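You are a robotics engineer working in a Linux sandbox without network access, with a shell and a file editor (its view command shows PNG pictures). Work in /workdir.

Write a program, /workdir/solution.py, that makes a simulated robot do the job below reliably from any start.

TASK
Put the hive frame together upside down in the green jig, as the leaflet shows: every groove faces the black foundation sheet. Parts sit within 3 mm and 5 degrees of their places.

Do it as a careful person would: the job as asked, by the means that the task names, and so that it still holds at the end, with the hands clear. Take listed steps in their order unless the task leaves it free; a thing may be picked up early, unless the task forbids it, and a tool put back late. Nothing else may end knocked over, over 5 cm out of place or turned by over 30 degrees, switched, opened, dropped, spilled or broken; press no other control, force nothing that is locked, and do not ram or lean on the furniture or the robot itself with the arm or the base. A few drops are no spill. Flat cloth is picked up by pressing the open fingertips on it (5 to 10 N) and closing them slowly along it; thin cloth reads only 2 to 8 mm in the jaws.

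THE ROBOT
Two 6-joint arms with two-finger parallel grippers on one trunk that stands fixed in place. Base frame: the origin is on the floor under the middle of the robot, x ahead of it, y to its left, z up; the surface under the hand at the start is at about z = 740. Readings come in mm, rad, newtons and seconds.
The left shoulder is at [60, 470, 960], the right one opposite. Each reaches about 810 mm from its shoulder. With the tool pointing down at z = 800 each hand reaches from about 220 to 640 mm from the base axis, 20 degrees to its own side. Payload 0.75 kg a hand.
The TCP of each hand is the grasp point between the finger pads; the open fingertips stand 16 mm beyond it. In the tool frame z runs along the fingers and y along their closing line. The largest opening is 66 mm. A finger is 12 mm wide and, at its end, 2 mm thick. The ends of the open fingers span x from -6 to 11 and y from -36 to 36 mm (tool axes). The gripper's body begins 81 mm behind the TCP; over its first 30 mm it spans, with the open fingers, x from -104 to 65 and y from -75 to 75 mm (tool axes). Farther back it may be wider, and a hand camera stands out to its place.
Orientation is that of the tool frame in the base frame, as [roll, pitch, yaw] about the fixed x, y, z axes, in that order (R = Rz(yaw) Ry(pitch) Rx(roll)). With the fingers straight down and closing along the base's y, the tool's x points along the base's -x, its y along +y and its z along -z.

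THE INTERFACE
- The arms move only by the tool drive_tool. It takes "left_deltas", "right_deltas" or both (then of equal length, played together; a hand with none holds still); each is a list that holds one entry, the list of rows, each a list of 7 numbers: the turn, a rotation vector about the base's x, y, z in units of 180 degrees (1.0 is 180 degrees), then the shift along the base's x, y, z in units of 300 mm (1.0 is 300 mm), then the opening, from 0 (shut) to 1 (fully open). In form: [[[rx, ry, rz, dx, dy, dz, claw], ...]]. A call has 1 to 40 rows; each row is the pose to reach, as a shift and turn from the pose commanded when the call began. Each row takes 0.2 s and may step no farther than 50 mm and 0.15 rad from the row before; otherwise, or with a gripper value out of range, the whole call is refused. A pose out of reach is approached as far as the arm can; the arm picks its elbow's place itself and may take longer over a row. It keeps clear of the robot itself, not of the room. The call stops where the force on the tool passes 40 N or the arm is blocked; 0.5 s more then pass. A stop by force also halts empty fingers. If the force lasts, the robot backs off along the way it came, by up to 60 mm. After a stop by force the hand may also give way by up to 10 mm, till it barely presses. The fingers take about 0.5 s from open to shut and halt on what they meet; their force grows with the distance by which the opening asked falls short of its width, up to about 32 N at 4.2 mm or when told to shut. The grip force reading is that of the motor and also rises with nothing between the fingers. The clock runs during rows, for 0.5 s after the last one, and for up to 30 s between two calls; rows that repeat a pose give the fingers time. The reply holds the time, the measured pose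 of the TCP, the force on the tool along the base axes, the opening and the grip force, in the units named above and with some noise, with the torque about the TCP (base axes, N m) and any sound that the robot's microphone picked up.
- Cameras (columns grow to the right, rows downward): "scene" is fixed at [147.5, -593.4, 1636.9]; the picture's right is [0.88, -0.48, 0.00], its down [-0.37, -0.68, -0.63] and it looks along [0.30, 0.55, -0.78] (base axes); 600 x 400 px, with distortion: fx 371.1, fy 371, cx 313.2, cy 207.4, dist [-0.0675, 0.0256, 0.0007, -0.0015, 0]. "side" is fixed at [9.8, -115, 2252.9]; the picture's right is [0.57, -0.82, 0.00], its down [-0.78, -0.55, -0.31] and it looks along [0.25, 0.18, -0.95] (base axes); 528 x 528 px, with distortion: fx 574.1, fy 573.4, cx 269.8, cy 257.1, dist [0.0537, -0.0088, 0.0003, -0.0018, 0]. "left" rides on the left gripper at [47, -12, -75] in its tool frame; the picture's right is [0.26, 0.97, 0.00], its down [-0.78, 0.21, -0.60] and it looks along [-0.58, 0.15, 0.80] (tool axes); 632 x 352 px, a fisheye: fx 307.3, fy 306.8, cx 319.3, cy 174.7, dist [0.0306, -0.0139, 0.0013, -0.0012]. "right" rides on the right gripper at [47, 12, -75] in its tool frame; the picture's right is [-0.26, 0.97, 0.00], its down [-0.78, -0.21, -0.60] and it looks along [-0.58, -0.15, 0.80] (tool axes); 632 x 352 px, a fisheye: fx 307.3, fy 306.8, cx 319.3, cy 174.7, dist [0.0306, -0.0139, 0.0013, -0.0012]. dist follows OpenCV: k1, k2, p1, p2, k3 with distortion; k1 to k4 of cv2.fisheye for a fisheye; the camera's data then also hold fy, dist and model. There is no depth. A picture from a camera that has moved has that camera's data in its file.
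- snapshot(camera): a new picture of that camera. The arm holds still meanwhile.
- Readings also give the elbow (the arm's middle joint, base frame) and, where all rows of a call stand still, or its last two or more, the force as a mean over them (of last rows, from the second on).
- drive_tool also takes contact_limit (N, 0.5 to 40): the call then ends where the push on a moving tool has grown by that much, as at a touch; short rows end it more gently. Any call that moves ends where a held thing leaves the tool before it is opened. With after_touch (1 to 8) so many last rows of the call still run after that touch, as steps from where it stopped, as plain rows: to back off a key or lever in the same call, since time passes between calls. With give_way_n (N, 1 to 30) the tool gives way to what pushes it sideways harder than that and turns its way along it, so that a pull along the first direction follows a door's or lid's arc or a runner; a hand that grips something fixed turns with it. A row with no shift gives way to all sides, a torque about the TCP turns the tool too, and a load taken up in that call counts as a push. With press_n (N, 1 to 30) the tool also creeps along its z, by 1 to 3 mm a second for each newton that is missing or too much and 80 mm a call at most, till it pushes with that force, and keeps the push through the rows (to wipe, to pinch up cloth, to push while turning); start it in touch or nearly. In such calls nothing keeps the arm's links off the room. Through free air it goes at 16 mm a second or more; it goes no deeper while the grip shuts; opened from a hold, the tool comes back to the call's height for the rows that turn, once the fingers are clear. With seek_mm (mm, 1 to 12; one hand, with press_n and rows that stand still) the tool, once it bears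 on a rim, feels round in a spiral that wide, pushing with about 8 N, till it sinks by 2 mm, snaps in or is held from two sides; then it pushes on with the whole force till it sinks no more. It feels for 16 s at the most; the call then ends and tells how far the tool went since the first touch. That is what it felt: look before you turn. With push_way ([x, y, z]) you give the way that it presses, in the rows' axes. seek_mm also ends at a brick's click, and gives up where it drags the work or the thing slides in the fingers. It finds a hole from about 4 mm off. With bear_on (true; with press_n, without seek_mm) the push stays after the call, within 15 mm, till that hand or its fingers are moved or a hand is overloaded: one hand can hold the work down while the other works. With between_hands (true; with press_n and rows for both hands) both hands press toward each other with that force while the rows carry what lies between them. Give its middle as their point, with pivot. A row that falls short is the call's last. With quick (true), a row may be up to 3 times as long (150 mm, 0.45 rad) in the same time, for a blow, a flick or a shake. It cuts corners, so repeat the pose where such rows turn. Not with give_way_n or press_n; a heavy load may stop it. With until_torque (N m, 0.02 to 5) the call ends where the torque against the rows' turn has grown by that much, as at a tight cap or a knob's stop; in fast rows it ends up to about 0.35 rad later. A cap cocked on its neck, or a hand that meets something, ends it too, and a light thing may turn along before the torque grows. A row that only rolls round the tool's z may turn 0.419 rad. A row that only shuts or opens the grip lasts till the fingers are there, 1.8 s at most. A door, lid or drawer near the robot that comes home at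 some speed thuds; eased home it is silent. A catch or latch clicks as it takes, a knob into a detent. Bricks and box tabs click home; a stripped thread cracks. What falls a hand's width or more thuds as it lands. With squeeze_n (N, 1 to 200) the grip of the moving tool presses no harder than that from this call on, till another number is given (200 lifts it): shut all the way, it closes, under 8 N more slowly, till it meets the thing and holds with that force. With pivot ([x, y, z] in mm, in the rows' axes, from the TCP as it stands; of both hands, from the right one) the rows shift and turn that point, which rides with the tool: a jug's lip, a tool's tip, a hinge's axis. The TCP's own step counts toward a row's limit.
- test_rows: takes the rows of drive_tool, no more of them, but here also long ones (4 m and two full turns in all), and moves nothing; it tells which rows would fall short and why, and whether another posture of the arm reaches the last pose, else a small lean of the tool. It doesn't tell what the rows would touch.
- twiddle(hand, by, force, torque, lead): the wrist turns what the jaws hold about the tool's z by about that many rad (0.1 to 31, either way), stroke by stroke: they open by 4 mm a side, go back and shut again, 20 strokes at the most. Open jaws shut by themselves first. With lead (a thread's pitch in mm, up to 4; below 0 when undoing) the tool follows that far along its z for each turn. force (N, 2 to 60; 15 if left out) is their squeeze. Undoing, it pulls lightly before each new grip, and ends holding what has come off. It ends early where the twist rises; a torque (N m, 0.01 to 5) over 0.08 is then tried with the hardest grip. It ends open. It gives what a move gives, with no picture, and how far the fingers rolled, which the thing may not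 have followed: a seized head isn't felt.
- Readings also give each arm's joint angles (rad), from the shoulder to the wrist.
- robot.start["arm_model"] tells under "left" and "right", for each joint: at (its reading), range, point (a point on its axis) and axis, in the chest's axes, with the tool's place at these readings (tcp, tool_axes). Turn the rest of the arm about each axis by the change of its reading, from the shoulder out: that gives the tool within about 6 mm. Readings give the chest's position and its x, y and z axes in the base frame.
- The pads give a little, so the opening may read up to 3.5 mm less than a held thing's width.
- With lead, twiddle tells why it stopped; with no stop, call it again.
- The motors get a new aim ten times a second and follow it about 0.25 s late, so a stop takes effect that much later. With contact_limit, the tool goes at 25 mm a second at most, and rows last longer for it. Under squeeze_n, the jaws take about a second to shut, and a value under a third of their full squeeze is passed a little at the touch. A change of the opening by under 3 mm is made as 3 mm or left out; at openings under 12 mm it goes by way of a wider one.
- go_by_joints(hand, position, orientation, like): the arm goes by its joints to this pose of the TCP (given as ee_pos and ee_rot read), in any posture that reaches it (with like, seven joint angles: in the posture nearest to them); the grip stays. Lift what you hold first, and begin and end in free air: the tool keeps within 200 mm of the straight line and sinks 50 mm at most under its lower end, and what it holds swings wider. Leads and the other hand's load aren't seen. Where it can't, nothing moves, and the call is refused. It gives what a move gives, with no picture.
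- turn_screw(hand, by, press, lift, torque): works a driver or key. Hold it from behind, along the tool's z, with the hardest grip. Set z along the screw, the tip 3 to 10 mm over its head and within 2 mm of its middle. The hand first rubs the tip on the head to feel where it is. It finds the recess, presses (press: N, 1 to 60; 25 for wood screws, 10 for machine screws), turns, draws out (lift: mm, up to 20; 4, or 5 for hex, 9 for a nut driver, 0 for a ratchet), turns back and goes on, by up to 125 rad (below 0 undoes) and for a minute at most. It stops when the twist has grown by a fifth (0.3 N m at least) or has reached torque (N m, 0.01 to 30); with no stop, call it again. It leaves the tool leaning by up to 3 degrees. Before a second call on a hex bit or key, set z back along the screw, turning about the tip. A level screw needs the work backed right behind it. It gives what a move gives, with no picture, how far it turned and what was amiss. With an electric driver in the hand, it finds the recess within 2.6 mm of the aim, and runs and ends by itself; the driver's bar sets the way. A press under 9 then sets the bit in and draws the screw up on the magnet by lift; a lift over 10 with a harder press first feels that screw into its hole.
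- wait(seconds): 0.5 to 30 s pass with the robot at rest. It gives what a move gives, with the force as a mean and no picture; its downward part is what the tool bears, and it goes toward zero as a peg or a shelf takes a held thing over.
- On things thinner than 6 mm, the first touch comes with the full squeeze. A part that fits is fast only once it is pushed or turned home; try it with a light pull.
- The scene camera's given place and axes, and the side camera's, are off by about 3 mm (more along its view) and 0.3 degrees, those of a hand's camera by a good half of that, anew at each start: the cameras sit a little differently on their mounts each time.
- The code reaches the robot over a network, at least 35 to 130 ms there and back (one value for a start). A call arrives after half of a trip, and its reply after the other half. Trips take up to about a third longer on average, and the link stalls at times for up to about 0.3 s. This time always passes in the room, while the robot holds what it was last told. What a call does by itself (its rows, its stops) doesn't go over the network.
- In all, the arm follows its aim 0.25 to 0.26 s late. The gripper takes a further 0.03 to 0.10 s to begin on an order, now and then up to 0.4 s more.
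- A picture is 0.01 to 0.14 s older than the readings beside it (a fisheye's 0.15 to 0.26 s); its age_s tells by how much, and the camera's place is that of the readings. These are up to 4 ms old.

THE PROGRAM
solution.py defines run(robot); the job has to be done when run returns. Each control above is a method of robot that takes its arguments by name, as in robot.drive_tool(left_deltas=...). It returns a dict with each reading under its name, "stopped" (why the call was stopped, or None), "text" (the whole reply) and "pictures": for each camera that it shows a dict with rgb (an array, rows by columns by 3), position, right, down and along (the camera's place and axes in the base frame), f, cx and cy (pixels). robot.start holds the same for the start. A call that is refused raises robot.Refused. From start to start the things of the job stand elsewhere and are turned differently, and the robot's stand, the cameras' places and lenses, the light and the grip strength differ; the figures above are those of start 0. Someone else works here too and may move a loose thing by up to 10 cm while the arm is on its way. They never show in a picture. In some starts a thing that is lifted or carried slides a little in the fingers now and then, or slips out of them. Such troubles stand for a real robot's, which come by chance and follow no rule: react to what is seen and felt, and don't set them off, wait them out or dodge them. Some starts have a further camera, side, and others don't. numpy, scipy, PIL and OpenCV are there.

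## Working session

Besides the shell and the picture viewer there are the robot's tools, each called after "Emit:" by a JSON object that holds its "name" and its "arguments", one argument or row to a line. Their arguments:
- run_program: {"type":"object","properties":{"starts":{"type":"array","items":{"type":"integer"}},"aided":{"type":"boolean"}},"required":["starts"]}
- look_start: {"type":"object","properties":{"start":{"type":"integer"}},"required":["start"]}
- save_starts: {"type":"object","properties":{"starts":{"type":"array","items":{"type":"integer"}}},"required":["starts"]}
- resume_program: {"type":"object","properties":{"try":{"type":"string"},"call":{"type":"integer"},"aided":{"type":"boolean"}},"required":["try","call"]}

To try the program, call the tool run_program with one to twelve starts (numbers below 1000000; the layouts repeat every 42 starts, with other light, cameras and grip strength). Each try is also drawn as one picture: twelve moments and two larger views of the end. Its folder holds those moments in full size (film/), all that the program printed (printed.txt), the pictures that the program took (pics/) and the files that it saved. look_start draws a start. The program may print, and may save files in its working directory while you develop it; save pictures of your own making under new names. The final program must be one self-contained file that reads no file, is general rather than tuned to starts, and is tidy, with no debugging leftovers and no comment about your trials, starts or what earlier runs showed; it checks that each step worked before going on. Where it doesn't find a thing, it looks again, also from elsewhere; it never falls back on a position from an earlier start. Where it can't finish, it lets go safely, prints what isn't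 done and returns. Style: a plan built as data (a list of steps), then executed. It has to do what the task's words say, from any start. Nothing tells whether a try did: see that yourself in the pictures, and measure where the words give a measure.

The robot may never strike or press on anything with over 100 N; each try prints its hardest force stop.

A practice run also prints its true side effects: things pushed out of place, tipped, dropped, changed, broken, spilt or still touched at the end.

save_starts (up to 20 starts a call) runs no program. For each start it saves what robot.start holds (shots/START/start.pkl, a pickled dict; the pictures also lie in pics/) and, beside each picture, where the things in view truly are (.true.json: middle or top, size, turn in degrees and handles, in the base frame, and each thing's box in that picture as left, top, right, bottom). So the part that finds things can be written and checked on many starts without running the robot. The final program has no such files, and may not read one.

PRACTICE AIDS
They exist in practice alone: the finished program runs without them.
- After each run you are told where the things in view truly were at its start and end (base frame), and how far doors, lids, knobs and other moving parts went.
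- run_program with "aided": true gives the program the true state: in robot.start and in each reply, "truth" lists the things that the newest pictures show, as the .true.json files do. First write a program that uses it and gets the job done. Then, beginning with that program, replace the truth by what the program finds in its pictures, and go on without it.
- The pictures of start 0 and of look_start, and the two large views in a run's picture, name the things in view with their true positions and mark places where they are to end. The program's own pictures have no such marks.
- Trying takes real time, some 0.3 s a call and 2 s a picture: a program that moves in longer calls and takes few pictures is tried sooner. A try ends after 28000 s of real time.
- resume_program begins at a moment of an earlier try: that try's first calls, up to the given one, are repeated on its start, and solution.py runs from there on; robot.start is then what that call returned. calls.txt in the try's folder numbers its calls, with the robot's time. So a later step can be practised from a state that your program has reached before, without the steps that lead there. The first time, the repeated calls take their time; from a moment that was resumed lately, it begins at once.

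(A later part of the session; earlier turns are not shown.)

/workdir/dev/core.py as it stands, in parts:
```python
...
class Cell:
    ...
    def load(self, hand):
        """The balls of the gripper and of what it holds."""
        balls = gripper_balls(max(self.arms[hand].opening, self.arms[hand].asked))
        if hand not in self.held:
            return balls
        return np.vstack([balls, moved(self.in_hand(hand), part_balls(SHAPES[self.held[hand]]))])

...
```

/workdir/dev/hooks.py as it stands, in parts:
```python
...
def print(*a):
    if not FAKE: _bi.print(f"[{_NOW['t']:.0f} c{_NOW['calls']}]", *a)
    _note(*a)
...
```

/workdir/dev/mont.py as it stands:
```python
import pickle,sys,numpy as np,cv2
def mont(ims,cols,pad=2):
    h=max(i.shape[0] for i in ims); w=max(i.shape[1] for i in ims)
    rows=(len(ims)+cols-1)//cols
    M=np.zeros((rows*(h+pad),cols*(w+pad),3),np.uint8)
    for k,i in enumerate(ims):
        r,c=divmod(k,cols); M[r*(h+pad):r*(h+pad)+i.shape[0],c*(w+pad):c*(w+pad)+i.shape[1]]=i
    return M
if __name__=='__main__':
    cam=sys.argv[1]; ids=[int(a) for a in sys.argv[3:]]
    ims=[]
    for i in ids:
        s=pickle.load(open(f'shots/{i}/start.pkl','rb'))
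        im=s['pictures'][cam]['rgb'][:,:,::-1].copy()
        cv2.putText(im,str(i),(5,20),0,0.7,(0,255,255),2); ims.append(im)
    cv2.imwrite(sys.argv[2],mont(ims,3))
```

```bash
cd /workdir; cat src/b_shapes.py; dev/brief.sh 036_start371 200 | tail -80
```

```text
# ---------------------------------------------------------------------------------------------------------------------
# The things, each a union of convex pieces

GREEN, BROWN, PALE, DARK, WHITE, PALE_ON_WHITE = range(6)


class Shape:
    """A solid with points along its edges, for fitting to pictures, and boxes, for clearances."""

    def __init__(self, pieces, one_box=False, spacing=2.5):
        self.colours = np.array([colour for colour, _ in pieces])
        boxes = np.array([[corners.min(0), corners.max(0)] for _, corners in pieces])
        self.low, self.high = boxes[:, 0].min(0), boxes[:, 1].max(0)
        self.middle, self.size = (self.low + self.high) / 2, self.high - self.low
        self.thin_axis, self.wide_axis, self.long_axis = np.argsort(self.size)
        self.boxes = np.array([[self.low, self.high]]) if one_box else boxes
        faces, points, tangents = [], [], []
        for _, corners in pieces:
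            planes = ConvexHull(corners).equations
            planes = planes[np.unique(np.round(planes, 4) + 0.0, axis=0, return_index=True)[1]]
            faces.append(planes)
            on = np.abs(corners @ planes[:, :3].T + planes[:, 3]) < 1e-4
            for i, j in itertools.combinations(range(len(corners)), 2):
                if (on[i] & on[j]).sum() >= 2:
                    edge = corners[j] - corners[i]
                    count = max(1, round(norm(edge) / spacing))
                    points += [corners[i] + edge * (k + 0.5) / count for k in range(count)]
                    tangents += [unit(edge)] * count
        most = max(map(len, faces))
        self.planes = np.array([np.vstack([planes] + [planes[:1]] * (most - len(planes))) for planes in faces])
        self.points, self.tangents = self._true_edges(np.array(points), np.array(tangents))

    def _true_edges(self, points, tangents):
        """Leave out the seams where pieces meet in a flat face or inside the solid."""
        angles = (np.arange(36) + 0.37) * np.pi / 18
        circle = 0.12 * np.stack([np.cos(angles), np.sin(angles)])
        ring = points[:, None] + (frame_along(tangents, [0.31, 0.57, 0.76])[..., :2] @ circle).transpose(0, 2, 1)
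        filled = np.zeros(ring.shape[:2], bool)
        for planes in self.planes:
            filled |= (ring @ planes[:, :3].T + planes[:, 3]).max(-1) < 0
        keep = np.flatnonzero((filled.sum(1) < 36) & (np.abs(filled.sum(1) - 18) > 1))
        keep = keep[np.sort(np.unique(np.round(points[keep] * 2) + 0.0, axis=0, return_index=True)[1])]
        return points[keep], tangents[keep]

    def cast(self, origins, rays):
        """The distance along each ray to the solid, and the colour and normal of the face that it meets."""
        depth, colour, normal = np.full(len(rays), np.inf), np.full(len(rays), -1), np.zeros((len(rays), 3))
        origins, rays = np.broadcast_to(origins, rays.shape), rays + 1e-9
        a, b = (self.low - origins) / rays, (self.high - origins) / rays
        near = np.flatnonzero(np.maximum(a, b).min(1) > np.maximum(np.minimum(a, b).max(1), 0))
        planes, shape = self.planes.reshape(-1, 4), (len(near),) + self.planes.shape[:2]
        slope = (rays[near] @ planes[:, :3].T).reshape(shape)
        cross = -(origins[near] @ planes[:, :3].T + planes[:, 3]).reshape(shape) / slope
        entries = np.where(slope < 0, cross, -np.inf)
        enter = entries.max(2)
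        enter[(enter > np.where(slope < 0, np.inf, cross).min(2)) | (enter < 0)] = np.inf
        row, piece = np.arange(len(near)), enter.argmin(1)
        depth[near], colour[near] = enter[row, piece], self.colours[piece]
        normal[near] = self.planes[piece, entries[row, piece].argmax(1), :3]
        return depth, colour, normal

    def is_edge_on(self, T):
        """Whether little of the solid faces an eye in whose frame it has the pose T."""
        areas = 1 / self.size
        return np.abs(unit(inv(T)[:3, 3] - self.middle)) @ areas < 0.22 * areas.max()

    def grid(self, spacing):
        axes = [np.linspace(a, b, int(np.ceil((b - a) / spacing)) + 1) for a, b in zip(self.low, self.high)]
        return np.array(list(itertools.product(*axes)))


def cast(scene, rays, origins=np.zeros((1, 3))):
    """The first of a list of (shape, pose) that each ray meets: distance, colour, normal and its index."""
    depth, normal = np.full(len(rays), np.inf), np.zeros((len(rays), 3))
    colour, index = np.full(len(rays), -1), np.full(len(rays), -1)
    for k, (shape, T) in enumerate(scene):
        d, c, n = shape.cast(apply(inv(T), origins), rays @ T[:3, :3])
        hit = d < depth
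        depth[hit], colour[hit], normal[hit], index[hit] = d[hit], c[hit], n[hit] @ T[:3, :3].T, k
    return depth, colour, normal, index


def box(xs, ys, zs):
    return np.array(list(itertools.product(xs, ys, zs)), float)


def prism(xz, ys):
    return np.array([(x, y, z) for x, z in xz for y in ys], float)


def mirrored(corners, *axes):
    copies = [corners]
    for axis in axes:
        copies += [c * (1 - 2 * np.eye(3)[axis]) for c in copies]
    return copies


def painted(colour, pieces):
    return [(colour, corners) for corners in pieces]


PLATE_HEIGHT, POST_HEIGHT, SLOT_X, STOP_HEIGHT, STOP_X = 14.0, 53.5, 97.8, 13.7, 121.3
LUG_HEIGHT, NOTCH_Z, END_HEIGHT, SHEET_Z = 9.5, 149.5, 159.0, 12.5


def jig_shape():
    """Origin in the middle of the plate's top, x along it."""
    pieces = [(GREEN, box((-150, 150), (-50, 50), (-PLATE_HEIGHT, 0)))]
    for back, front, tip in ((80.25, 92.25, 89.4), (115.3, 103.4, 106.2)):
        post = np.vstack([box((back, front), (14.6, 27.8), (0,)), box((back, tip), (16.1, 27.8), (POST_HEIGHT,)),
                          [(front, 14.6, 47), (front, 27.8, 47), (back, 14.6, 47)]])
        pieces += painted(BROWN, mirrored(post, X, Y))
    stop = prism([(STOP_X, 0), (132.8, 0), (132.8, STOP_HEIGHT), (123.4, STOP_HEIGHT), (STOP_X, 8)], (-14.5, 14.5))
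    return Shape(pieces + painted(BROWN, mirrored(stop, X)))


def top_bar_shape():
    """Lying as in the jig, the groove on top."""
    pieces = [box((-92.5, 92.5), (-13.5, 13.5), (0, SHEET_Z))]
    pieces += mirrored(box((-92.5, 92.5), (2.6, 13.5), (SHEET_Z, 18.7)), Y)
    pieces += mirrored(box((92.5, 103.4), (-10.6, 10.6), (0, LUG_HEIGHT)), X)
    pieces += mirrored(box((103.4, 120.65), (-13.5, 13.5), (0, LUG_HEIGHT)), X)
    return Shape(painted(PALE, pieces), one_box=True)


def bottom_bar_shape():
    """Lying as in the jig, the groove underneath."""
    pieces = [box((-92.2, 92.2), (-12.6, 12.6), (4.7, 9.5))] + mirrored(box((-92.2, 92.2), (2.8, 12.6), (0, 4.7)), Y)
    pieces += mirrored(box((92.2, 103.1), (-9.4, 9.4), (4.7, 9.5)), X)
    pieces += mirrored(box((92.2, 103.1), (2.8, 9.4), (0, 4.7)), X, Y)
    return Shape(painted(PALE, pieces), one_box=True)


def end_bar_shape():
    """Standing on its fork, x across its width, the groove on the -y face."""
    faces = (-4.8, 4.8)
    outlines = [[(13.2, 0), (17.5, 0), (17.5, LUG_HEIGHT), (11.3, LUG_HEIGHT), (11.3, 3.5)],
                [(2.1, LUG_HEIGHT), (17.5, LUG_HEIGHT), (17.5, 58.3), (14.2, 66), (2.1, 66)],
                [(2.1, 66), (14.2, 66), (14.2, NOTCH_Z), (5.4, NOTCH_Z), (2.1, 143.3)],
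                [(9.9, NOTCH_Z), (14.2, NOTCH_Z), (14.2, END_HEIGHT), (11.6, END_HEIGHT), (9.9, 155.5)]]
    pieces = [half for outline in outlines for half in mirrored(prism(outline, faces), X)]
    return Shape(painted(PALE, pieces + [box((-5.4, 5.4), (-1.7, 4.8), (LUG_HEIGHT, NOTCH_Z))]), one_box=True)


def sheet_shape():
    """Standing on a long edge, along x."""
    half = [(91.6, 0), (95.5, 3.9), (95.5, 137.1), (91.6, 141)]
    return Shape([(DARK, prism(half + [(-x, z) for x, z in half], (-1.5, 1.5)))])


def rest_shape():
    rails = mirrored(box((67.5, 76), (-48.6, 48.6), (8.7, 20)), X)
    return Shape(painted(BROWN, [box((-90, 90), (-55, 55), (0, 8.7))] + rails))


def rack_shape():
    pieces = [box((-100, 100), (-60, 60), (0, 10))]
    for side in (1, -1):
        pieces += mirrored(box((35, 65), (-30 + side * 5.2, -30 + side * 8.6), (10, 40)), X)
        pieces += mirrored(box((51.2, 62.2), (35 + side * 3, 35 + side * 9), (10, 41)), X)
    return Shape(painted(BROWN, pieces))


def leaflet_shape():
    """The leaning panel, from its foot up along z."""
    shape = Shape([(WHITE, box((-210, 210), (0, 4), (0, 304)))], spacing=8)
    shape.boxes = shape.boxes + [(-10, -6, 0), (10, 100, 10)]
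    return shape


SHAPES = {"jig": jig_shape(), "leaflet": leaflet_shape(), "rest": rest_shape(), "rack": rack_shape(),
          "top bar": top_bar_shape(), "bottom bar": bottom_bar_shape(), "sheet": sheet_shape()}
END_BARS = ("end bar A", "end bar B")
SHAPES.update(dict.fromkeys(END_BARS, end_bar_shape()))

# Things that are looked for together, each with its pose over the table in the group's frame.
GROUPS = {
    "jig": {"jig": lift(PLATE_HEIGHT)},
    "leaflet": {"leaflet": pose(R=about(X, -0.51))},
    "rest": {"rest": pose(), "top bar": pose((0, -30, 20)), "bottom bar": pose((0, 30, 20))},
    "rack": {"rack": pose(), "end bar A": pose((-50, -30, 10)), "end bar B": pose((50, -30, 10)),
             "sheet": pose((0, 35, 10))},
}

# Where the parts belong, in the jig's frame.
PLACES = {"top bar": pose(), "sheet": lift(SHEET_Z), "bottom bar": lift(NOTCH_Z),
          "end bar A": pose((SLOT_X, 0, 0), about(Z, -np.pi / 2)),
          "end bar B": pose((-SLOT_X, 0, 0), about(Z, np.pi / 2))}

# The table, the robot's stand and trunk and the neighbouring work place; then the room that unseen things may take up.
FURNITURE = (np.eye(4), np.array([[(-2000, -2000, 0), (2000, 2000, TABLE_Z)], [(-900, -900, 0), (195, 900, 840)],
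                                  [(-900, -220, 0), (50, 220, 1600)], [(0, -2000, 0), (2000, -585, 860)],
                                  [(0, -2000, 0), (2000, -495, 765)]], float))
UNSEEN = (np.eye(4), np.array([[(290, -700, 0), (2000, 600, 915)], [(640, -700, 0), (2000, 600, 1010)]], float))


def turned(shape, axis, angle=np.pi):
    """A turn of a part about its middle."""
    return pose(shape.middle) @ pose(R=about(axis, angle)) @ pose(-shape.middle)


def rolled(shape, angle):
    return turned(shape, shape.long_axis, angle)


def lying_poses(shape):
    """The ways in which a part may lie on the table, but for a half turn about its length."""
    axes = np.eye(3)
    return [lift(shape.size[up] / 2) @ pose(R=frame_along(axes[up], axes[shape.long_axis]).T) @ pose(-shape.middle)
            for up in (shape.thin_axis, shape.wide_axis) if shape.size[up] < 1.6 * shape.size.min()]


FINGER_ROOM = 15.0
BAR_SKEWS = (0, -0.1, 0.1, -0.2, 0.2, -0.3, 0.3)
Grasps = namedtuple("Grasps", "tool width cost")
Kind = namedtuple("Kind", "grasps symmetries tips gate caught drops rolls skews groove")
Groove = namedtuple("Groove", "facing half_length")


def pick_out(rows, which):
    return type(rows)(*(column[which] for column in rows))


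def grasp_set(shape, pinches, weight):
    """Tool poses on a part from (closing axis, width, cost, contact points). Shallow and lopsided grips cost more."""
    sets = []
    for axis, width, least, contacts in pinches:
        sides = frame_along(np.eye(3)[axis], np.eye(3)[(axis + 1) % 3]) @ about(Z, np.arange(36) * np.pi / 18)
        turns = np.concatenate([sides @ about(X, np.pi / 2), sides @ about(X, -np.pi / 2)])
        opened = gripper_balls(width + FINGER_ROOM)
        for contact, (short, cost) in itertools.product(contacts, ((2, 0), (8, 0.15), (13, 0.8), (15, 1.8))):
            T = pose(contact, turns) @ lift(-short)
            gap = gaps(moved(T, opened), [(np.eye(4), shape.boxes)])
            T = T[(gap.min(1) > 2) & (gap[:, -len(BODY_BALLS):].min(1) > 10)]
            cost += least + weight * (norm(contact - shape.middle) / 60) ** 2
            sets.append((T, np.full(len(T), width), np.full(len(T), cost)))
    return Grasps(*map(np.concatenate, zip(*sets)))


def part_kind(name, pinches, weight, symmetry_axes, **rest):
    symmetries = [np.eye(4)] + [turned(SHAPES[name], axis) for axis in symmetry_axes]
    return Kind(grasp_set(SHAPES[name], pinches, weight), symmetries, **rest)


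# tips: the points that go in first. gate: the height over the seat at which they enter. caught: the height from which
# the part slides home by itself. drops, rolls: how high and how aslant it may be let go where the hand can't do better.
# skews: how aslant the fingers may take it.
KINDS = {
    "top bar": part_kind(
        "top bar", [(Y, 27.0, 0, [(x, 0, 12) for x in range(-75, 76, 15)]),
                    (Z, 18.7, 0, [(x, 0, 9.4) for x in range(-60, 61, 30)])], 0.8, [Z],
        tips=np.array([(-105, 0, 0), (105, 0, 0.0)]), gate=POST_HEIGHT, caught=40,
        drops=(0, 6, 12, 18, 26, 34, 41, 47, 53), rolls=(0, -0.09, 0.09, -0.13, 0.13), skews=BAR_SKEWS,
        groove=Groove(UP, 80)),
    "bottom bar": part_kind(
        "bottom bar", [(Y, 25.2, 0, [(x, 0, 5) for x in range(-75, 76, 15)]),
                       (Z, 9.5, 0, [(x, 0, 4.8) for x in range(-60, 61, 30)])], 0.5, [Z],
        tips=np.array([(-98, 0, 0), (98, 0, 0.0)]), gate=END_HEIGHT - NOTCH_Z, caught=4.5,
        drops=(0,), rolls=(0, -0.05, 0.05, -0.09, 0.09), skews=BAR_SKEWS, groove=Groove(-UP, 80)),
    "sheet": part_kind(
        "sheet", [(Y, 3.0, 0, [(x, 0, z) for x in (-82, -66, -45, -22, 0, 22, 45, 66, 82) for z in (13, 128)]
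                   + [(x, 0, z) for x in (-82, 82) for z in (30, 50, 70.5, 91, 111)])], 0.4, [X, Y, Z],
        tips=np.array([(-94, 0, 0), (94, 0, 0.0)]), gate=END_HEIGHT - SHEET_Z, caught=70,
        drops=(0, 12, 24, 36, 50, 70, 90, 110), rolls=(0,), skews=(0, -0.08, 0.08), groove=None),
}
KINDS.update(dict.fromkeys(END_BARS, part_kind(
    END_BARS[0], [(Y, 9.6, 0, [(0, 0, z) for z in range(26, 140, 16)]),
                  (X, 28.4, 0.6, [(0, 0, z) for z in range(80, 141, 20)]),
                  (X, 35.0, 0.6, [(0, 0, 22), (0, 0, 42)])], 0.15, [],
    tips=np.array([(-12, 0, 0), (12, 0, 0.0)]), gate=POST_HEIGHT, caught=4.5,
    drops=(0,), rolls=(0, -0.015, 0.015), skews=BAR_SKEWS, groove=Groove(np.array([0, -1.0, 0]), 55))))


[ 612.3 c259] creep left True q3 1.82 turn [-0.2 -0.4 -0.3] (-25.0 37.4 -0) (-22.3 32.5 -0) (-18.4 28.1 1) (-15.0 23.2 1) (-11.9 18.1 1) (-8.8 13.0 1) (-5.4 8.0 1) (-2.3 3.4 -0) (0.4 -0.6 1)
[ 616.4 c262] lift_clear left sheet
[ 616.4 c262] inspect right sheet
[ 618.2 c263] inspect -> False (0.1s cpu)
[ 618.2 c263] back_off left
[ 622.1 c264] put left sheet Way(c=4.61 s=3 roll=0.00 drop=90)
[ 627.0 c266] watch right sheet 0.5 4
Trying to slide in the sheet: the sheet has slid too far in the left hand.
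[ 652.5 c275] lift_clear left sheet
[ 652.5 c275] inspect right sheet
[ 658.4 c278] choose_hand_over -> (G(p=[ -1. -0. 130.] z=[ 0.3 0. -0.9] x=[-0.9 0. -0.3] w=3.0 c=0.45), T[290.4 2.8 939.5]) (1.6s cpu)
[ 658.4 c278] hand_over left sheet G(p=[ -1. -0. 130.] z=[ 0.3 0. -0.9] x=[-0.9 0. -0.3] w=3.0 c=0.45) T[290.4 2.8 939.5]
[ 658.4 c278] park right
[ 671.7 c280] inspect right sheet
[ 682.1 c284] inspect -> False (1.8s cpu)
Trying to slide in the sheet: the sheet was not seen in the left hand.
[ 682.1 c284] lift_clear left sheet
[ 682.1 c284] inspect right sheet
[ 682.1 c285] inspect -> False (1.0s cpu)
[ 682.1 c285] back_off left
[ 686.7 c286] choose_hand_over -> (G(p=[ -1. -0. 130.] z=[ 0.6 0. -0.8] x=[0.8 0. 0.6] w=3.0 c=0.39), T[283. 37.9 949. ]) (1.5s cpu)
[ 686.7 c286] hand_over left sheet G(p=[ -1. -0. 130.] z=[ 0.6 0. -0.8] x=[0.8 0. 0.6] w=3.0 c=0.39) T[283. 37.9 949. ]
[ 690.3 c287] inspect right sheet
[ 692.9 c289] inspect -> False (0.8s cpu)
Trying to slide in the sheet: the sheet was not seen in the left hand.
[ 692.9 c289] lift_clear left sheet
[ 692.9 c289] inspect right sheet
[ 692.9 c290] inspect -> False (0.8s cpu)
[ 692.9 c290] back_off left
[ 696.5 c291] choose_hand_over -> (G(p=[-1. -0. 11.] z=[0.6 0. 0.8] x=[ 0.8 0. -0.6] w=3.0 c=0.41), T[ 395.3 -30.3 1009.6]) (1.5s cpu)
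[ 696.5 c291] hand_over left sheet G(p=[-1. -0. 11.] z=[0.6 0. 0.8] x=[ 0.8 0. -0.6] w=3.0 c=0.41) T[ 395.3 -30.3 1009.6]
[ 702.8 c292] inspect right sheet
[ 713.8 c295] inspect -> False (0.9s cpu)
Trying to slide in the sheet: the sheet was not seen in the left hand.
[ 713.8 c295] lift_clear left sheet
[ 713.8 c295] inspect right sheet
[ 713.8 c296] inspect -> False (0.8s cpu)
[ 713.8 c296] back_off left
[ 718.3 c297] choose_hand_over -> (G(p=[-22. -0. 130.] z=[ 0. 0. -1.] x=[1. 0. 0.] w=3.0 c=0.46), T[348.4 117.8 964. ]) (1.5s cpu)
[ 718.3 c297] hand_over left sheet G(p=[-22. -0. 130.] z=[ 0. 0. -1.] x=[1. 0. 0.] w=3.0 c=0.46) T[348.4 117.8 964. ]
[ 722.7 c298] inspect right sheet
[ 733.6 c301] close_in right sheet G(p=[-22. -0. 130.] z=[ 0. 0. -1.] x=[1. 0. 0.] w=3.0 c=0.46)
[ 766.2 c314] creep right True q3 1.27 turn [ 0.3 -0.5 -0. ] (14.0 -37.4 21) (12.4 -33.2 17) (10.4 -27.6 17) (8.5 -24.2 11) (7.8 -18.0 12) (5.1 -13.2 9) (3.2 -9.4 4) (2.1 -3.1 2) (0.7 0.0 1)
[ 767.9 c315] let_go left 2.8
[ 771.7 c317] choose_hand_over -> (G(p=[-84. -0. 128.] z=[1. 0. 0.] x=[ 0. 0. -1.] w=3.0 c=3.82), T[370. 131.4 893.8]) (1.0s cpu)
[ 771.7 c317] hand_over right sheet G(p=[-84. -0. 128.] z=[1. 0. 0.] x=[ 0. 0. -1.] w=3.0 c=3.82) T[370. 131.4 893.8]
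[ 783.2 c319] inspect left sheet
[ 791.5 c322] close_in left sheet G(p=[-84. -0. 128.] z=[1. 0. 0.] x=[ 0. 0. -1.] w=3.0 c=3.82)
[ 816.8 c334] creep left True q3 1.04 turn [-0.1 0.1 0.2] (8.8 21.9 36) (6.0 18.6 33) (5.0 15.9 30) (4.6 14.3 23) (3.1 10.0 21) (2.8 8.5 16) (1.6 6.2 11) (0.7 3.4 6) (0.3 0.4 0)
[ 818.4 c335] let_go right 2.8
[ 822.5 c337] put left sheet Way(c=2.68 s=3 roll=0.00 drop=50)
[ 830.8 c339] watch right sheet 0.5 4
[ 849.1 c346] lower left sheet Way(c=2.27 s=0 roll=0.00 drop=50)
[ 860.3 c351] creep left True q3 0.84 turn [ 0.1 -0.5 -0. ] (-0.4 1.2 16) (0.2 -0.0 13) (0.4 -0.1 8) (0.4 0.5 4) (0.2 0.1 -1)
[ 897.4 c371] creep left True q3 0.80 turn [ 0.3 -0.1 -0. ] (0.0 0.3 79) (0.2 0.2 72) (0.4 0.3 67) (-0.4 0.6 59) (-0.1 0.1 53) (-0.3 -0.3 48) (-0.1 -0.2 43) (-0.3 0.1 36) (-0.7 0.2 29) (-0.2 0.3 24) (
[ 897.4 c372] watch right sheet 1.0 2
[ 923.6 c378] height sheet
[ 923.6 c378] height -> 45.8 (0.0s cpu)
[ 923.6 c378] height sheet
[ 923.6 c378] height -> 45.8 (0.0s cpu)
[ 923.6 c378] let_go left 2.8
[ 928.0 c381] watch right sheet 0.5 3
[ 946.8 c388] seated? sheet False [-3.1 -1.7 11.7] 1.4 deg
Trying to slide in the sheet: the sheet is not in its seat.
[ 946.8 c388] locate sheet
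[ 946.8 c388] inspect left sheet
[ 954.9 c391] seated? sheet False [-2.8 -1.6 11.5] 1.4 deg
Trying to slide in the sheet: the sheet can't be gripped where it is.
[ 954.9 c391] locate sheet
[ 954.9 c391] inspect left sheet
[ 954.9 c392] seated? sheet False [-2.8 1.1 12. ] 1.4 deg
Trying to slide in the sheet: the sheet can't be gripped where it is.
[ 954.9 c392] locate sheet
[ 954.9 c392] inspect left sheet
[ 964.7 c396] seated? sheet False [-2.8 1.6 12.1] 1.6 deg
Trying to slide in the sheet: the sheet can't be gripped where it is.
[ 964.7 c396] give_up
[ 964.7 c396] park left
[ 971.6 c397] park right
Not done: slide in the sheet; set the bottom bar on top; check the frame; take the hands away.
```

```bash
cd /workdir; cat dev/hooks.py; cat dev/ov.py | head -60; ls runs | tail -15
```

```text
# ===== development hooks =====
import pickle as _pk, time as _tm, copy as _cp, traceback as _tb
SAVE, FAKE = True, None
_LOG, _MOV, _D = [], [], [0]
_NOW = {"t": 0.0, "calls": 0}
np.set_printoptions(precision=2, suppress=True, linewidth=200)
import builtins as _bi
_TXT = []
def _note(*a):
    if FAKE: _bi.print(*a)
    else: _TXT.append(" ".join(map(str, a)))
def print(*a):
    if not FAKE: _bi.print(f"[{_NOW['t']:.0f} c{_NOW['calls']}]", *a)
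    _note(*a)
def _say(*a): _note(f"[{_NOW['t']:6.1f} c{_NOW['calls']}]" + "  " * _D[0], *a)
def _brief(v):
    if isinstance(v, Grasps): return f"G(p={v.tool[..., :3, 3].round(0)} z={v.tool[..., :3, 2].round(1)} x={v.tool[..., :3, 0].round(1)} w={v.width} c={v.cost:.2f})"
    if isinstance(v, np.ndarray) and v.shape == (4, 4): return f"T{v[:3, 3].round(1)}"
    if isinstance(v, Way): return "Way(c=%.2f s=%.0f roll=%.2f drop=%.0f)" % v
    if isinstance(v, float): return f"{v:.1f}"
    if isinstance(v, tuple): return "(" + ", ".join(_brief(x) for x in v) + ")"
    if len(str(v)) > 80: return type(v).__name__
    return str(v)
def _trace(cls, name):
    if not hasattr(cls, name): return
    f = getattr(cls, name)
    def g(self, *a, **k):
        _say(name, *[_brief(x) for x in a]); _D[0] += 1; t = _tm.process_time()
        try: r = f(self, *a, **k)
        finally: _D[0] -= 1
        if r is not None or name.startswith("choose"): _say(f"  {name} ->", _brief(r), f"({_tm.process_time() - t:.1f}s cpu)")
        return r
    setattr(cls, name, g)
_seated = Job.is_seated
def _seated2(self, part):
    s, t = self.offset_from(part, self.belief.pose("jig") @ PLACES[part]); r = _seated(self, part)
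    if norm(s) < 60: _say("seated?", part, r, s.round(1), "%.1f deg" % np.degrees(t))
    return r
Job.is_seated = _seated2
for _n in TRACED if "TRACED" in globals() else "find_group inspect locate choose_grasp choose_hand_over close_in let_go hand_over watch lower put park grip rediscover confirm lift_clear back_off set_down stir height give_up check nudge".split(): _trace(Job, _n)
_snap = Cell.snap
def _snap2(self, camera):
    real = self.robot.snapshot
    p = _snap(self, camera)
    return p
_develop = Cell.develop
def _develop2(self, camera, data):
    p = _develop(self, camera, data); p.id = len(_LOG)
    _LOG.append(dict(cam=camera, data=dict(data), t=_NOW["t"], call=_NOW["calls"], balls=p.balls, grey=p.grey, fits=[], known=list(self.known), held=dict(self.held),
                     before={n: self.belief.relative((camera, "camera"), n) for n in self.known}, eye=self.belief.pose((camera, "camera")), joints=dict(self.belief.joints)))
    return p
Cell.develop = _develop2
_fit_shape = fit_shape
_FITS = []
def fit_shape(picture, shape, guess, covariance, others, rng):
    f = _fit_shape(picture, shape, guess, covariance, others, rng)
    _FITS.append(None if f is None else (f, surprise(f, guess, covariance)))
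    return f
_measure = Cell.measure
def _measure2(self, camera, picture, name, *a, **k):
    _FITS.clear(); before = self.belief.relative((camera, "camera"), name)[0]
    r = _measure(self, camera, picture, name, *a, **k)
    after = self.belief.relative((camera, "camera"), name)[0]
    _LOG[picture.id]["fits"].append((name, r, list(_FITS)))
    _LOG[picture.id]["after"] = {n: self.belief.relative((camera, "camera"), n)[0] for n in self.known}
    if any(_FITS):
        m = [SHAPES[name].middle]
        _say(f"  #{picture.id} {camera} {name}: {r}", " | ".join(f"n{f.seen:.0f} m{f.matched:.2f} f{f.filled:.2f} s{s:.0f}" for f, s in filter(None, _FITS)),
             "moved", (apply(after, m) - apply(before, m))[0].round(1), f"g{self.grooves.get(name, 0):.1f}" if name in self.grooves else "")
    return r
Cell.measure = _measure2
_weigh = Cell.weigh_groove
def _weigh2(self, name, evidence):
    if evidence < 0: _say("  GROOVE against", name, "%.1f" % evidence, "FLIP" if self.grooves[name] + evidence < 0 else "")
    _weigh(self, name, evidence)
Cell.weigh_groove = _weigh2
_creep = Cell.creep
def _off(self, hand, T, point): return ((self.belief.pose(hand) - T) @ np.r_[point, 1])[:3]
def _creep2(self, hand, T, onward, point=np.zeros(3), *a, **k):
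    c = _NOW["calls"]; _TR.clear(); _TR.append((T, point))
    try: r = _creep(self, hand, T, onward, point, *a, **k)
    finally: tr = _TR[1:]; _TR.clear()
    _say("creep", hand, r, "q3 %.2f" % self.belief.joints[hand][2], "turn", np.degrees(untwist(self.belief.pose(hand) @ inv(T))[:3]).round(1), " ".join(tr[-14:]))
    return r
Cell.creep = _creep2
_TR = []
_follow = Cell.follow
def _follow2(self, hand, *a, **k):
    r = _follow(self, hand, *a, **k)
    if _TR: _TR.append("(%.1f %.1f %.0f)" % tuple(_off(self, hand, *_TR[0])))
    return r
Cell.follow = _follow2
class _Spy:
    def __init__(self, robot): self._r = robot; self.start = robot.start; self.Refused = robot.Refused
    def __getattr__(self, name):
        f = getattr(self._r, name)
        def g(**k):
            o = f(**k); _NOW["calls"] += 1; _NOW["t"] = o.get("t", _NOW["t"])
            if name != "snapshot":
                _MOV.append(dict(name=name, args=k, call=_NOW["calls"], read={a: b for a, b in o.items() if a != "pictures"}))
                x = [l for l in o["text"].split("\n") if l and not any(l.startswith(p) for p in ("t:", "left_", "right_", "chest", "right joints", "left joints"))]
                if x or o["stopped"]: _say("** ", name, list(k), x, o["stopped"])
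            elif o.get("truth"): _MOV.append(dict(name=name, call=_NOW["calls"], truth=o["truth"]))
            return o
        return g
_init = Cell.__init__
def _init2(self, robot):
    global JOB
    JOB = self; _init(self, robot)
Cell.__init__ = _init2
_run = run
def run(robot):
    _LOG.clear(); _MOV.clear(); _TXT.clear(); _NOW.update(t=0.0, calls=0)
    try: _run(_Spy(robot))
    except Exception: print(_tb.format_exc())
    finally:
        b = JOB.belief
        for n in JOB.known: _note("END", n, apply(b.pose(n), [SHAPES[n].middle])[0].round(1), apply(b.relative("jig", n)[0], [SHAPES[n].middle])[0].round(1) if "jig" in JOB.known else "")
        for h in HANDS: _note("END", h, np.degrees(b.x[b.slot[h, "offset"]]).round(2), np.degrees(b.x[b.slot[h, "sag"]]).round(2))
        import resource; _note("END peak MB", resource.getrusage(0).ru_maxrss >> 10, "cpu", round(_tm.process_time()))
        if SAVE:
            open("trace.txt", "w").write("\n".join(_TXT) + "\n")
            for e in _LOG: e["fits"] = [(n, r, [None if f is None else (tuple(f[0]), f[1]) for f in fs]) for n, r, fs in e["fits"]]
            _pk.dump(_LOG, open("log.pkl", "wb")); _pk.dump(_MOV, open("mov.pkl", "wb"))
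"""ov.py run out.png scale cols ids... : pictures with the model (after) drawn in"""
import sys,pickle,glob;sys.path.insert(0,'/workdir/dev')
from core import *
from mont import mont
from servo import rundir
def load(run): return pickle.load(open(rundir(run)+'/log.pkl','rb'))
CL={'jig':(255,0,255),'top bar':(0,255,255),'bottom bar':(255,255,0),'sheet':(0,0,255),'end bar A':(255,128,0),'end bar B':(0,128,255),'rack':(0,255,0),'rest':(0,255,0),'leaflet':(255,0,0)}
def draw(e,sc,poses=None,balls=False,crop=None,flip=True):
    im=cv2.resize(e['data']['rgb'][:,:,::-1].copy(),None,fx=sc,fy=sc,interpolation=cv2.INTER_CUBIC)
    p=Picture(e['data'],e['eye'],e['balls'],e['grey'])
    if poses is None: poses=e.get('after') or {n:v[0] for n,v in e['before'].items()}
    for n,T in poses.items():
        o=outline(p,SHAPES[n],T,[(SHAPES[m],U) for m,U in poses.items() if m!=n])
        for uv in p.lens.project(apply(T,o.points)):
            u,v=((uv+.5)*sc-.5).round().astype(int);im[v:v+(1 if sc<2 else 2),u:u+(1 if sc<2 else 2)]=CL[n]
    if crop: x0,y0,x1,y1=[int(c*sc) for c in crop];im=im[y0:y1,x0:x1].copy()
    if flip and e['cam'] in HANDS: im=im[::-1,::-1].copy()
    return im
if __name__=='__main__':
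    L=load(sys.argv[1]);sc=float(sys.argv[3]);ims=[]
    ids=[]
    for a in sys.argv[5:]:
        if '-' in a: x,y=a.split('-');ids+=[str(i) for i in range(int(x),min(int(y)+1,len(L)))]
        else: ids.append(a)
    for a in ids:
        i=int(a.rstrip('rb'));e=L[i]
        im=draw(e,sc,{} if a.endswith('r') else {n:v[0] for n,v in e['before'].items()} if a.endswith('b') else None)
        cv2.putText(im,f"{a} {e['cam']}",(5,20),0,0.7,(0,255,255),2);ims.append(im)
    cv2.imwrite('/workdir/view/'+sys.argv[2].split('/')[-1],mont(ims,int(sys.argv[4])))
036_start100
036_start102
036_start103
036_start104
036_start115
036_start125
036_start371
036_start413
036_start455
036_start497
036_start539
036_start581
099_start3
099_start30
099_start8
```

```bash
cd /workdir; cat src/a_geometry.py
```

```text
"""Put a hive frame together upside down in its jig.

Models of the jig and the parts are fitted to the edges in the hand cameras' pictures. One Kalman filter keeps the
places of all things together with the errors of both arms. Grasps, hand-overs, views and paths are searched for
in that model, and the free hand watches each part go in. Lengths are in mm, angles in rad.
"""
import contextlib
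import copy
import itertools
from collections import namedtuple
from operator import itemgetter

import cv2
import numpy as np
from scipy.ndimage import map_coordinates
from scipy.sparse.csgraph import dijkstra
from scipy.spatial import ConvexHull
from scipy.spatial.transform import Rotation

TABLE_Z = 740.0
UP = np.array([0.0, 0.0, 1.0])
X, Y, Z = range(3)
first = itemgetter(0)


class Setback(Exception):
    """A move did not work out; the step starts afresh from what the cameras show."""


# ---------------------------------------------------------------------------------------------------------------------
# Poses: 4 x 4 matrices, singly or in stacks. A twist is a rotation vector followed by a shift.

def norm(v):
    return np.linalg.norm(v, axis=-1)


def unit(v):
    return v / (norm(v)[..., None] + 1e-12)


def shrunk(v, by):
    return unit(v) * max(norm(v) - by, 0)


def about(axis, angle):
    i, j = (axis + 1) % 3, (axis + 2) % 3
    R = np.zeros(np.shape(angle) + (3, 3))
    R[..., axis, axis] = 1
    R[..., i, i] = R[..., j, j] = np.cos(angle)
    R[..., j, i] = np.sin(angle)
    R[..., i, j] = -np.sin(angle)
    return R


def pose(p=(0, 0, 0), R=np.eye(3)):
    T = np.zeros(np.broadcast_shapes(np.shape(p)[:-1], np.shape(R)[:-2]) + (4, 4))
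    T[..., :3, :3], T[..., :3, 3], T[..., 3, 3] = R, p, 1
    return T


def lift(height):
    return pose(np.multiply.outer(height, UP))


def inv(T):
    R = np.swapaxes(T[..., :3, :3], -1, -2)
    return pose(-(R @ T[..., :3, 3:])[..., 0], R)


def apply(T, points):
    return np.asarray(points, float) @ np.swapaxes(T[..., :3, :3], -1, -2) + T[..., None, :3, 3]


def twist(x):
    return pose(x[..., 3:], Rotation.from_rotvec(np.array(x[..., :3])).as_matrix())


def untwist(T):
    return np.concatenate([Rotation.from_matrix(T[..., :3, :3]).as_rotvec(), T[..., :3, 3]], -1)


def adjoint(T):
    R = T[:3, :3]
    return np.block([[R, np.zeros((3, 3))], [np.cross(T[:3, 3], R.T).T, R]])


def frame_along(z, x):
    """Axes whose z runs along the given z and whose x leans toward the given x."""
    z = unit(np.asarray(z, float))
    y = unit(np.cross(z, x))
    return np.stack([np.cross(y, z), y, np.broadcast_to(z, y.shape)], -1)


def spread(turn, shift, at=np.eye(4)):
    """Covariance of a body's twist, from deviations along the axes of a frame given in the body."""
    A = adjoint(at)
    return A @ np.diag(np.r_[np.ones(3) * turn, np.ones(3) * shift] ** 2) @ A.T


def point_jacobian(points):
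    """How points of a body move with its twist."""
    turn = np.cross(np.eye(3), points[:, None]).transpose(0, 2, 1)
    return np.concatenate([turn, np.broadcast_to(np.eye(3), turn.shape)], -1)


# ---------------------------------------------------------------------------------------------------------------------
# The arms

HANDS = ("left", "right")
OTHER = {"left": "right", "right": "left"}
SIGN = {"left": -1, "right": 1}
UPPER_ARM, FOREARM, HAND_LENGTH, FULL_OPENING = np.array([59.5, 0, 300]), 300.0, 199.7, 66.0
FINGERTIP = np.array([3.0, 0, 16])
STRAIGHT_ELBOW = np.arctan2(UPPER_ARM[X], UPPER_ARM[Z])
JOINT_LOW = np.array([-1.0, -1.2, STRAIGHT_ELBOW + 0.24, -2.9, 0.2, -2.9])
JOINT_HIGH = np.array([2.2, 1.17, 2.7, 2.9, 1.95, 2.9])
JOINT_RESERVE = np.array([0.04, 0.025, 0.07, 0.04, 0.04, 0.04])


def shoulder(hand):
    return np.array([60.0, -470.0 * SIGN[hand], 960.0])


def forward(hand, q):
    """The tool's pose at the joint angles q."""
    s = SIGN[hand]
    upper = about(Z, s * q[..., 0]) @ about(Y, q[..., 1])
    fore = upper @ about(Y, q[..., 2])
    R = fore @ about(Z, s * q[..., 3]) @ about(Y, q[..., 4]) @ about(Z, s * q[..., 5])
    return pose(shoulder(hand) + upper @ UPPER_ARM + fore[..., Z] * FOREARM + R[..., Z] * HAND_LENGTH, R)


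def inverse(hand, T, least_bend=0.0):
    """The joint angles, elbow up and wrist bent forward, that come nearest to the tool pose T."""
    s, upper = SIGN[hand], norm(UPPER_ARM)
    wrist = T[..., :3, 3] - HAND_LENGTH * T[..., :3, Z] - shoulder(hand)
    cosine = (norm(wrist) ** 2 - upper ** 2 - FOREARM ** 2) / (2 * upper * FOREARM)
    bend = np.arccos(np.clip(cosine, -1, np.cos(least_bend)))
    swing = np.arctan2(wrist[..., Y], wrist[..., X])
    lean = (np.arctan2(norm(wrist[..., :2]), wrist[..., Z]) - STRAIGHT_ELBOW
            - np.arctan2(FOREARM * np.sin(bend), upper + FOREARM * np.cos(bend)))
    M = about(Y, -(lean + bend + STRAIGHT_ELBOW)) @ about(Z, -swing) @ T[..., :3, :3]
    return np.stack([s * swing, lean, bend + STRAIGHT_ELBOW, s * np.arctan2(M[..., 1, 2], M[..., 0, 2]),
                     np.arccos(np.clip(M[..., 2, 2], -1, 1)), s * np.arctan2(M[..., 2, 1], -M[..., 2, 0])], -1)


def strain(q):
    """A cost for postures near the joints' limits: steep in the reserve beyond them, infinite beyond that."""
    room = np.minimum(q - JOINT_LOW, JOINT_HIGH - q)
    near = np.clip(1 - room / [0.3, 0.15, 0.55, 0.3, 0.35, 0.3], 0, 1) ** 2 * [1, 1, 1.5, 1, 1, 1]
    beyond = np.maximum(-room / JOINT_RESERVE, 0)
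    return np.where(beyond.max(-1) < 1, (near + 3 * beyond).sum(-1), np.inf)


def jacobian(hand, q):
    return untwist(inv(forward(hand, q)) @ forward(hand, q + 1e-5 * np.eye(6))).T * 1e5


def gravity_lever(hand, q):
    """The lever of the hand's weight on each joint, in forearm lengths."""
    heights = (forward(hand, q[..., None, :] + 1e-4 * np.eye(7, 6)) @ [0, 0, -100, 1])[..., Z]
    return (heights[..., 6:] - heights[..., :6]) * 1e4 / FOREARM


# ---------------------------------------------------------------------------------------------------------------------
# Balls (x, y, z, radius) stand in for the arms when clearances and lines of sight are worked out.

BODY_BALLS = np.array(
    [(0, y, -89, 19) for y in (-60, -40, 40, 60)] + [(x, y, -90, 20) for x in (-21, 21) for y in (-25, 0, 25)]
    + [(50, y, -82, 18) for y in (-12, 12)] + [(-50, 0, -110, 18), (0, 0, -125, 36), (0, 0, -160, 44)]
    + [(x, y, z, 22) for x, z in ((-92, -106), (-98, -122), (-78, -120)) for y in (-6, 6)], float)


def finger_balls(opening):
    balls = []
    for z in (15, 10, 4, -3, -11, -20, -30, -41, -52, -64):
        taper = min(1.0, (17 - z) / 60)
        r = 1.5 + 10 * taper
        across = np.linspace(-3 - 21 * taper + r, 9 + 19 * taper - r, 3)
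        balls += [(x, side * (opening / 2 + r), z, r) for x in across for side in (1, -1)]
    return np.array(balls)


def gripper_balls(opening):
    return np.vstack([finger_balls(opening), BODY_BALLS])


def moved(T, balls):
    centres = apply(T, balls[:, :3])
    return np.concatenate([centres, np.broadcast_to(balls[:, 3:], centres.shape[:-1] + (1,))], -1)


def arm_balls(hand, q, on_tool):
    """The given balls on the tool, and those of the arm's links, at the joint angles q."""
    T = forward(hand, q)
    wrist = T[..., :3, 3] - HAND_LENGTH * T[..., :3, Z]
    elbow = shoulder(hand) + about(Z, SIGN[hand] * q[..., 0]) @ about(Y, q[..., 1]) @ UPPER_ARM
    centres = np.stack([wrist + (elbow - wrist) * t for t in np.linspace(0, 1, 6)]
                       + [elbow + (shoulder(hand) - elbow) * t for t in (0.2, 0.4)], -2)
    links = np.concatenate([centres, np.full(centres.shape[:-1] + (1,), 52.0)], -1)
    return np.concatenate([moved(T, on_tool), links], -2)


def box_distance(points, boxes):
    beyond = np.maximum(boxes[..., 0, :] - points, points - boxes[..., 1, :])
    return norm(np.maximum(beyond, 0)) + np.minimum(beyond.max(-1), 0)


def gaps(balls, solids):
    """Each ball's distance from a list of (pose, boxes), up to 40 mm."""
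    gap = np.full(balls.shape[:-1], 40.0)
    for T, boxes in solids:
        local, r = (balls[..., :3] - T[:3, 3]) @ T[:3, :3], balls[..., 3]
        near = box_distance(local, np.array([boxes[:, 0].min(0), boxes[:, 1].max(0)])) - r < gap
        gap[near] = np.minimum(gap[near], box_distance(local[near][:, None], boxes).min(1) - r[near])
    return gap


def ball_gaps(balls, others):
    """Each ball's distance from the nearest of the others."""
    a, b = balls[..., :3], np.swapaxes(others[..., :3], -1, -2)
    square = (a * a).sum(-1)[..., None] + (b * b).sum(-2)[..., None, :] - 2 * a @ b
    return (np.sqrt(np.maximum(square, 0)) - others[..., None, :, 3]).min(-1) - balls[..., 3]


def behind_balls(points, balls, margin=2.5):
    """Which points are hidden by the balls from an eye at the origin."""
    centres = balls[..., :3]
    along = unit(points) @ np.swapaxes(centres, -1, -2)
    inside = ((balls[..., 3] + margin) ** 2 - (centres * centres).sum(-1))[..., None, :] + along ** 2
    return ((inside > 0) & (along > 0) & (along - np.sqrt(np.maximum(inside, 0)) < norm(points)[..., None])).any(-1)


def behind_boxes(eyes, points, solids, spare=22.0):
    """Which points are hidden from which eyes by boxes that lie farther than `spare` in front of the point."""
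    hidden = np.zeros((len(eyes), len(points)), bool)
    for T, boxes in solids:
        origin = apply(inv(T), eyes)[:, None]
        way = apply(inv(T), points) - origin + 1e-9
        for low, high in boxes:
            a, b = (low - origin) / way, (high - origin) / way
            enter, leave = np.minimum(a, b).max(-1), np.maximum(a, b).min(-1)
            hidden |= (enter < leave) & (leave > 0) & (enter < 1 - spare / norm(way))
    return hidden
```

```bash
cd /workdir; python3 - <<'E'
import pickle
M=pickle.load(open('runs/036_start371/mov.pkl','rb'))
for m in M:
    if 258<=m['call']<=300:
        tr=m.get('truth') or m.get('read',{}).get('truth')
        if tr:
            for t in tr:
                if 'sheet' in str(t.get('name')) or 'found' in str(t.get('name')):
                    print(m['call'],m['name'],{k:v for k,v in t.items() if k not in('box','size')})
        else: print(m['call'],m['name'],m.get('read',{}).get('t'),m.get('read',{}).get('left_finger_force'),m.get('read',{}).get('left_opening'))
E
```

```text
258 drive_tool {'name': 'foundation sheet', 'centre': [578.0, 417.0, 820.0], 'yaw': -57.0, 'tilt': 0, 'foot_top_z': [750.0, 891.0]}
259 drive_tool {'name': 'foundation sheet', 'centre': [578.0, 417.0, 820.0], 'yaw': -57.0, 'tilt': 0, 'foot_top_z': [750.0, 891.0]}
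260 drive_tool {'name': 'foundation sheet', 'centre': [578.0, 418.0, 820.0], 'yaw': -57.0, 'tilt': 0, 'foot_top_z': [750.0, 891.0]}
261 drive_tool {'name': 'foundation sheet', 'centre': [578.0, 418.0, 869.0], 'yaw': -57.0, 'tilt': 0, 'foot_top_z': [798.0, 940.0]}
262 snapshot {'name': 'foundation sheet', 'centre': [578.0, 418.0, 869.0], 'yaw': -57.0, 'tilt': 0, 'foot_top_z': [798.0, 940.0]}
263 drive_tool {'name': 'foundation sheet', 'centre': [578.0, 418.0, 869.0], 'yaw': -57.0, 'tilt': 0, 'foot_top_z': [799.0, 940.0]}
264 drive_tool {'name': 'foundation sheet', 'centre': [557.0, 447.0, 921.0], 'yaw': -57.0, 'tilt': 22, 'foot_top_z': [819.0, 1022.0]}
265 drive_tool {'name': 'foundation sheet', 'centre': [642.0, 124.0, 953.0], 'yaw': -90.0, 'tilt': 29, 'foot_top_z': [846.0, 1061.0]}
266 snapshot {'name': 'foundation sheet', 'centre': [642.0, 124.0, 953.0], 'yaw': -90.0, 'tilt': 29, 'foot_top_z': [846.0, 1061.0]}
267 drive_tool {'name': 'foundation sheet', 'centre': [642.0, 124.0, 953.0], 'yaw': -90.0, 'tilt': 29, 'foot_top_z': [846.0, 1061.0]}
268 snapshot {'name': 'foundation sheet', 'centre': [642.0, 124.0, 953.0], 'yaw': -90.0, 'tilt': 29, 'foot_top_z': [846.0, 1061.0]}
269 drive_tool {'name': 'foundation sheet', 'centre': [642.0, 125.0, 953.0], 'yaw': -90.0, 'tilt': 29, 'foot_top_z': [845.0, 1061.0]}
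270 snapshot {'name': 'foundation sheet', 'centre': [642.0, 125.0, 953.0], 'yaw': -90.0, 'tilt': 29, 'foot_top_z': [845.0, 1061.0]}
271 drive_tool {'name': 'foundation sheet', 'centre': [642.0, 125.0, 953.0], 'yaw': -90.0, 'tilt': 29, 'foot_top_z': [845.0, 1061.0]}
272 snapshot {'name': 'foundation sheet', 'centre': [642.0, 125.0, 953.0], 'yaw': -90.0, 'tilt': 29, 'foot_top_z': [845.0, 1061.0]}
273 drive_tool {'name': 'foundation sheet', 'centre': [643.0, 125.0, 952.0], 'yaw': -90.0, 'tilt': 29, 'foot_top_z': [844.0, 1060.0]}
274 drive_tool {'name': 'foundation sheet', 'centre': [643.0, 125.0, 952.0], 'yaw': -90.0, 'tilt': 29, 'foot_top_z': [844.0, 1060.0]}
275 snapshot {'name': 'foundation sheet', 'centre': [643.0, 125.0, 952.0], 'yaw': -90.0, 'tilt': 29, 'foot_top_z': [844.0, 1060.0]}
276 drive_tool {'name': 'foundation sheet', 'centre': [643.0, 126.0, 951.0], 'yaw': -90.0, 'tilt': 29, 'foot_top_z': [843.0, 1059.0]}
277 snapshot {'name': 'foundation sheet', 'centre': [643.0, 126.0, 951.0], 'yaw': -90.0, 'tilt': 29, 'foot_top_z': [843.0, 1059.0]}
278 drive_tool {'name': 'foundation sheet', 'centre': [641.0, 126.0, 981.0], 'yaw': -90.0, 'tilt': 29, 'foot_top_z': [873.0, 1089.0]}
279 drive_tool {'name': 'foundation sheet', 'centre': [641.0, 127.0, 981.0], 'yaw': -90.0, 'tilt': 29, 'foot_top_z': [873.0, 1089.0]}
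280 drive_tool {'name': 'foundation sheet', 'centre': [337.0, -46.0, 933.0], 'yaw': -136.0, 'tilt': 82, 'foot_top_z': [920.0, 945.0]}
281 drive_tool {'name': 'foundation sheet', 'centre': [337.0, -45.0, 930.0], 'yaw': -136.0, 'tilt': 81, 'foot_top_z': [918.0, 942.0]}
282 snapshot {'name': 'foundation sheet', 'centre': [337.0, -45.0, 930.0], 'yaw': -136.0, 'tilt': 81, 'foot_top_z': [918.0, 942.0]}
283 drive_tool {'name': 'foundation sheet', 'centre': [337.0, -45.0, 929.0], 'yaw': -136.0, 'tilt': 81, 'foot_top_z': [917.0, 942.0]}
284 snapshot {'name': 'foundation sheet', 'centre': [337.0, -45.0, 929.0], 'yaw': -136.0, 'tilt': 81, 'foot_top_z': [917.0, 942.0]}
285 snapshot {'name': 'foundation sheet', 'centre': [337.0, -45.0, 929.0], 'yaw': -136.0, 'tilt': 81, 'foot_top_z': [917.0, 941.0]}
286 drive_tool {'name': 'foundation sheet', 'centre': [336.0, -44.0, 997.0], 'yaw': -136.0, 'tilt': 81, 'foot_top_z': [985.0, 1010.0]}
287 drive_tool {'name': 'foundation sheet', 'centre': [330.0, -7.0, 927.0], 'yaw': -135.0, 'tilt': 92, 'foot_top_z': [918.0, 937.0]}
288 drive_tool {'name': 'foundation sheet', 'centre': [330.0, -6.0, 927.0], 'yaw': -135.0, 'tilt': 92, 'foot_top_z': [917.0, 936.0]}
289 snapshot {'name': 'foundation sheet', 'centre': [330.0, -6.0, 927.0], 'yaw': -135.0, 'tilt': 92, 'foot_top_z': [917.0, 936.0]}
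290 snapshot {'name': 'foundation sheet', 'centre': [330.0, -6.0, 926.0], 'yaw': -135.0, 'tilt': 92, 'foot_top_z': [917.0, 936.0]}
291 drive_tool {'name': 'foundation sheet', 'centre': [329.0, -6.0, 965.0], 'yaw': -136.0, 'tilt': 92, 'foot_top_z': [956.0, 973.0]}
292 drive_tool {'name': 'foundation sheet', 'centre': [460.0, -50.0, 1011.0], 'yaw': -109.0, 'tilt': 70, 'foot_top_z': [968.0, 1054.0]}
293 drive_tool {'name': 'foundation sheet', 'centre': [460.0, -50.0, 1016.0], 'yaw': -109.0, 'tilt': 70, 'foot_top_z': [972.0, 1060.0]}
294 drive_tool {'name': 'foundation sheet', 'centre': [460.0, -50.0, 1017.0], 'yaw': -109.0, 'tilt': 69, 'foot_top_z': [973.0, 1061.0]}
295 snapshot {'name': 'foundation sheet', 'centre': [460.0, -50.0, 1017.0], 'yaw': -109.0, 'tilt': 69, 'foot_top_z': [973.0, 1061.0]}
296 snapshot {'name': 'foundation sheet', 'centre': [460.0, -50.0, 1017.0], 'yaw': -109.0, 'tilt': 69, 'foot_top_z': [973.0, 1061.0]}
297 drive_tool {'name': 'foundation sheet', 'centre': [460.0, -49.0, 1085.0], 'yaw': -109.0, 'tilt': 69, 'foot_top_z': [1041.0, 1129.0]}
298 drive_tool {'name': 'foundation sheet', 'centre': [387.0, 62.0, 982.0], 'yaw': -139.0, 'tilt': 63, 'foot_top_z': [894.0, 1070.0]}
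299 drive_tool {'name': 'foundation sheet', 'centre': [387.0, 63.0, 983.0], 'yaw': -139.0, 'tilt': 63, 'foot_top_z': [895.0, 1070.0]}
300 drive_tool {'name': 'foundation sheet', 'centre': [387.0, 63.0, 983.0], 'yaw': -139.0, 'tilt': 63, 'foot_top_z': [896.0, 1070.0]}
```

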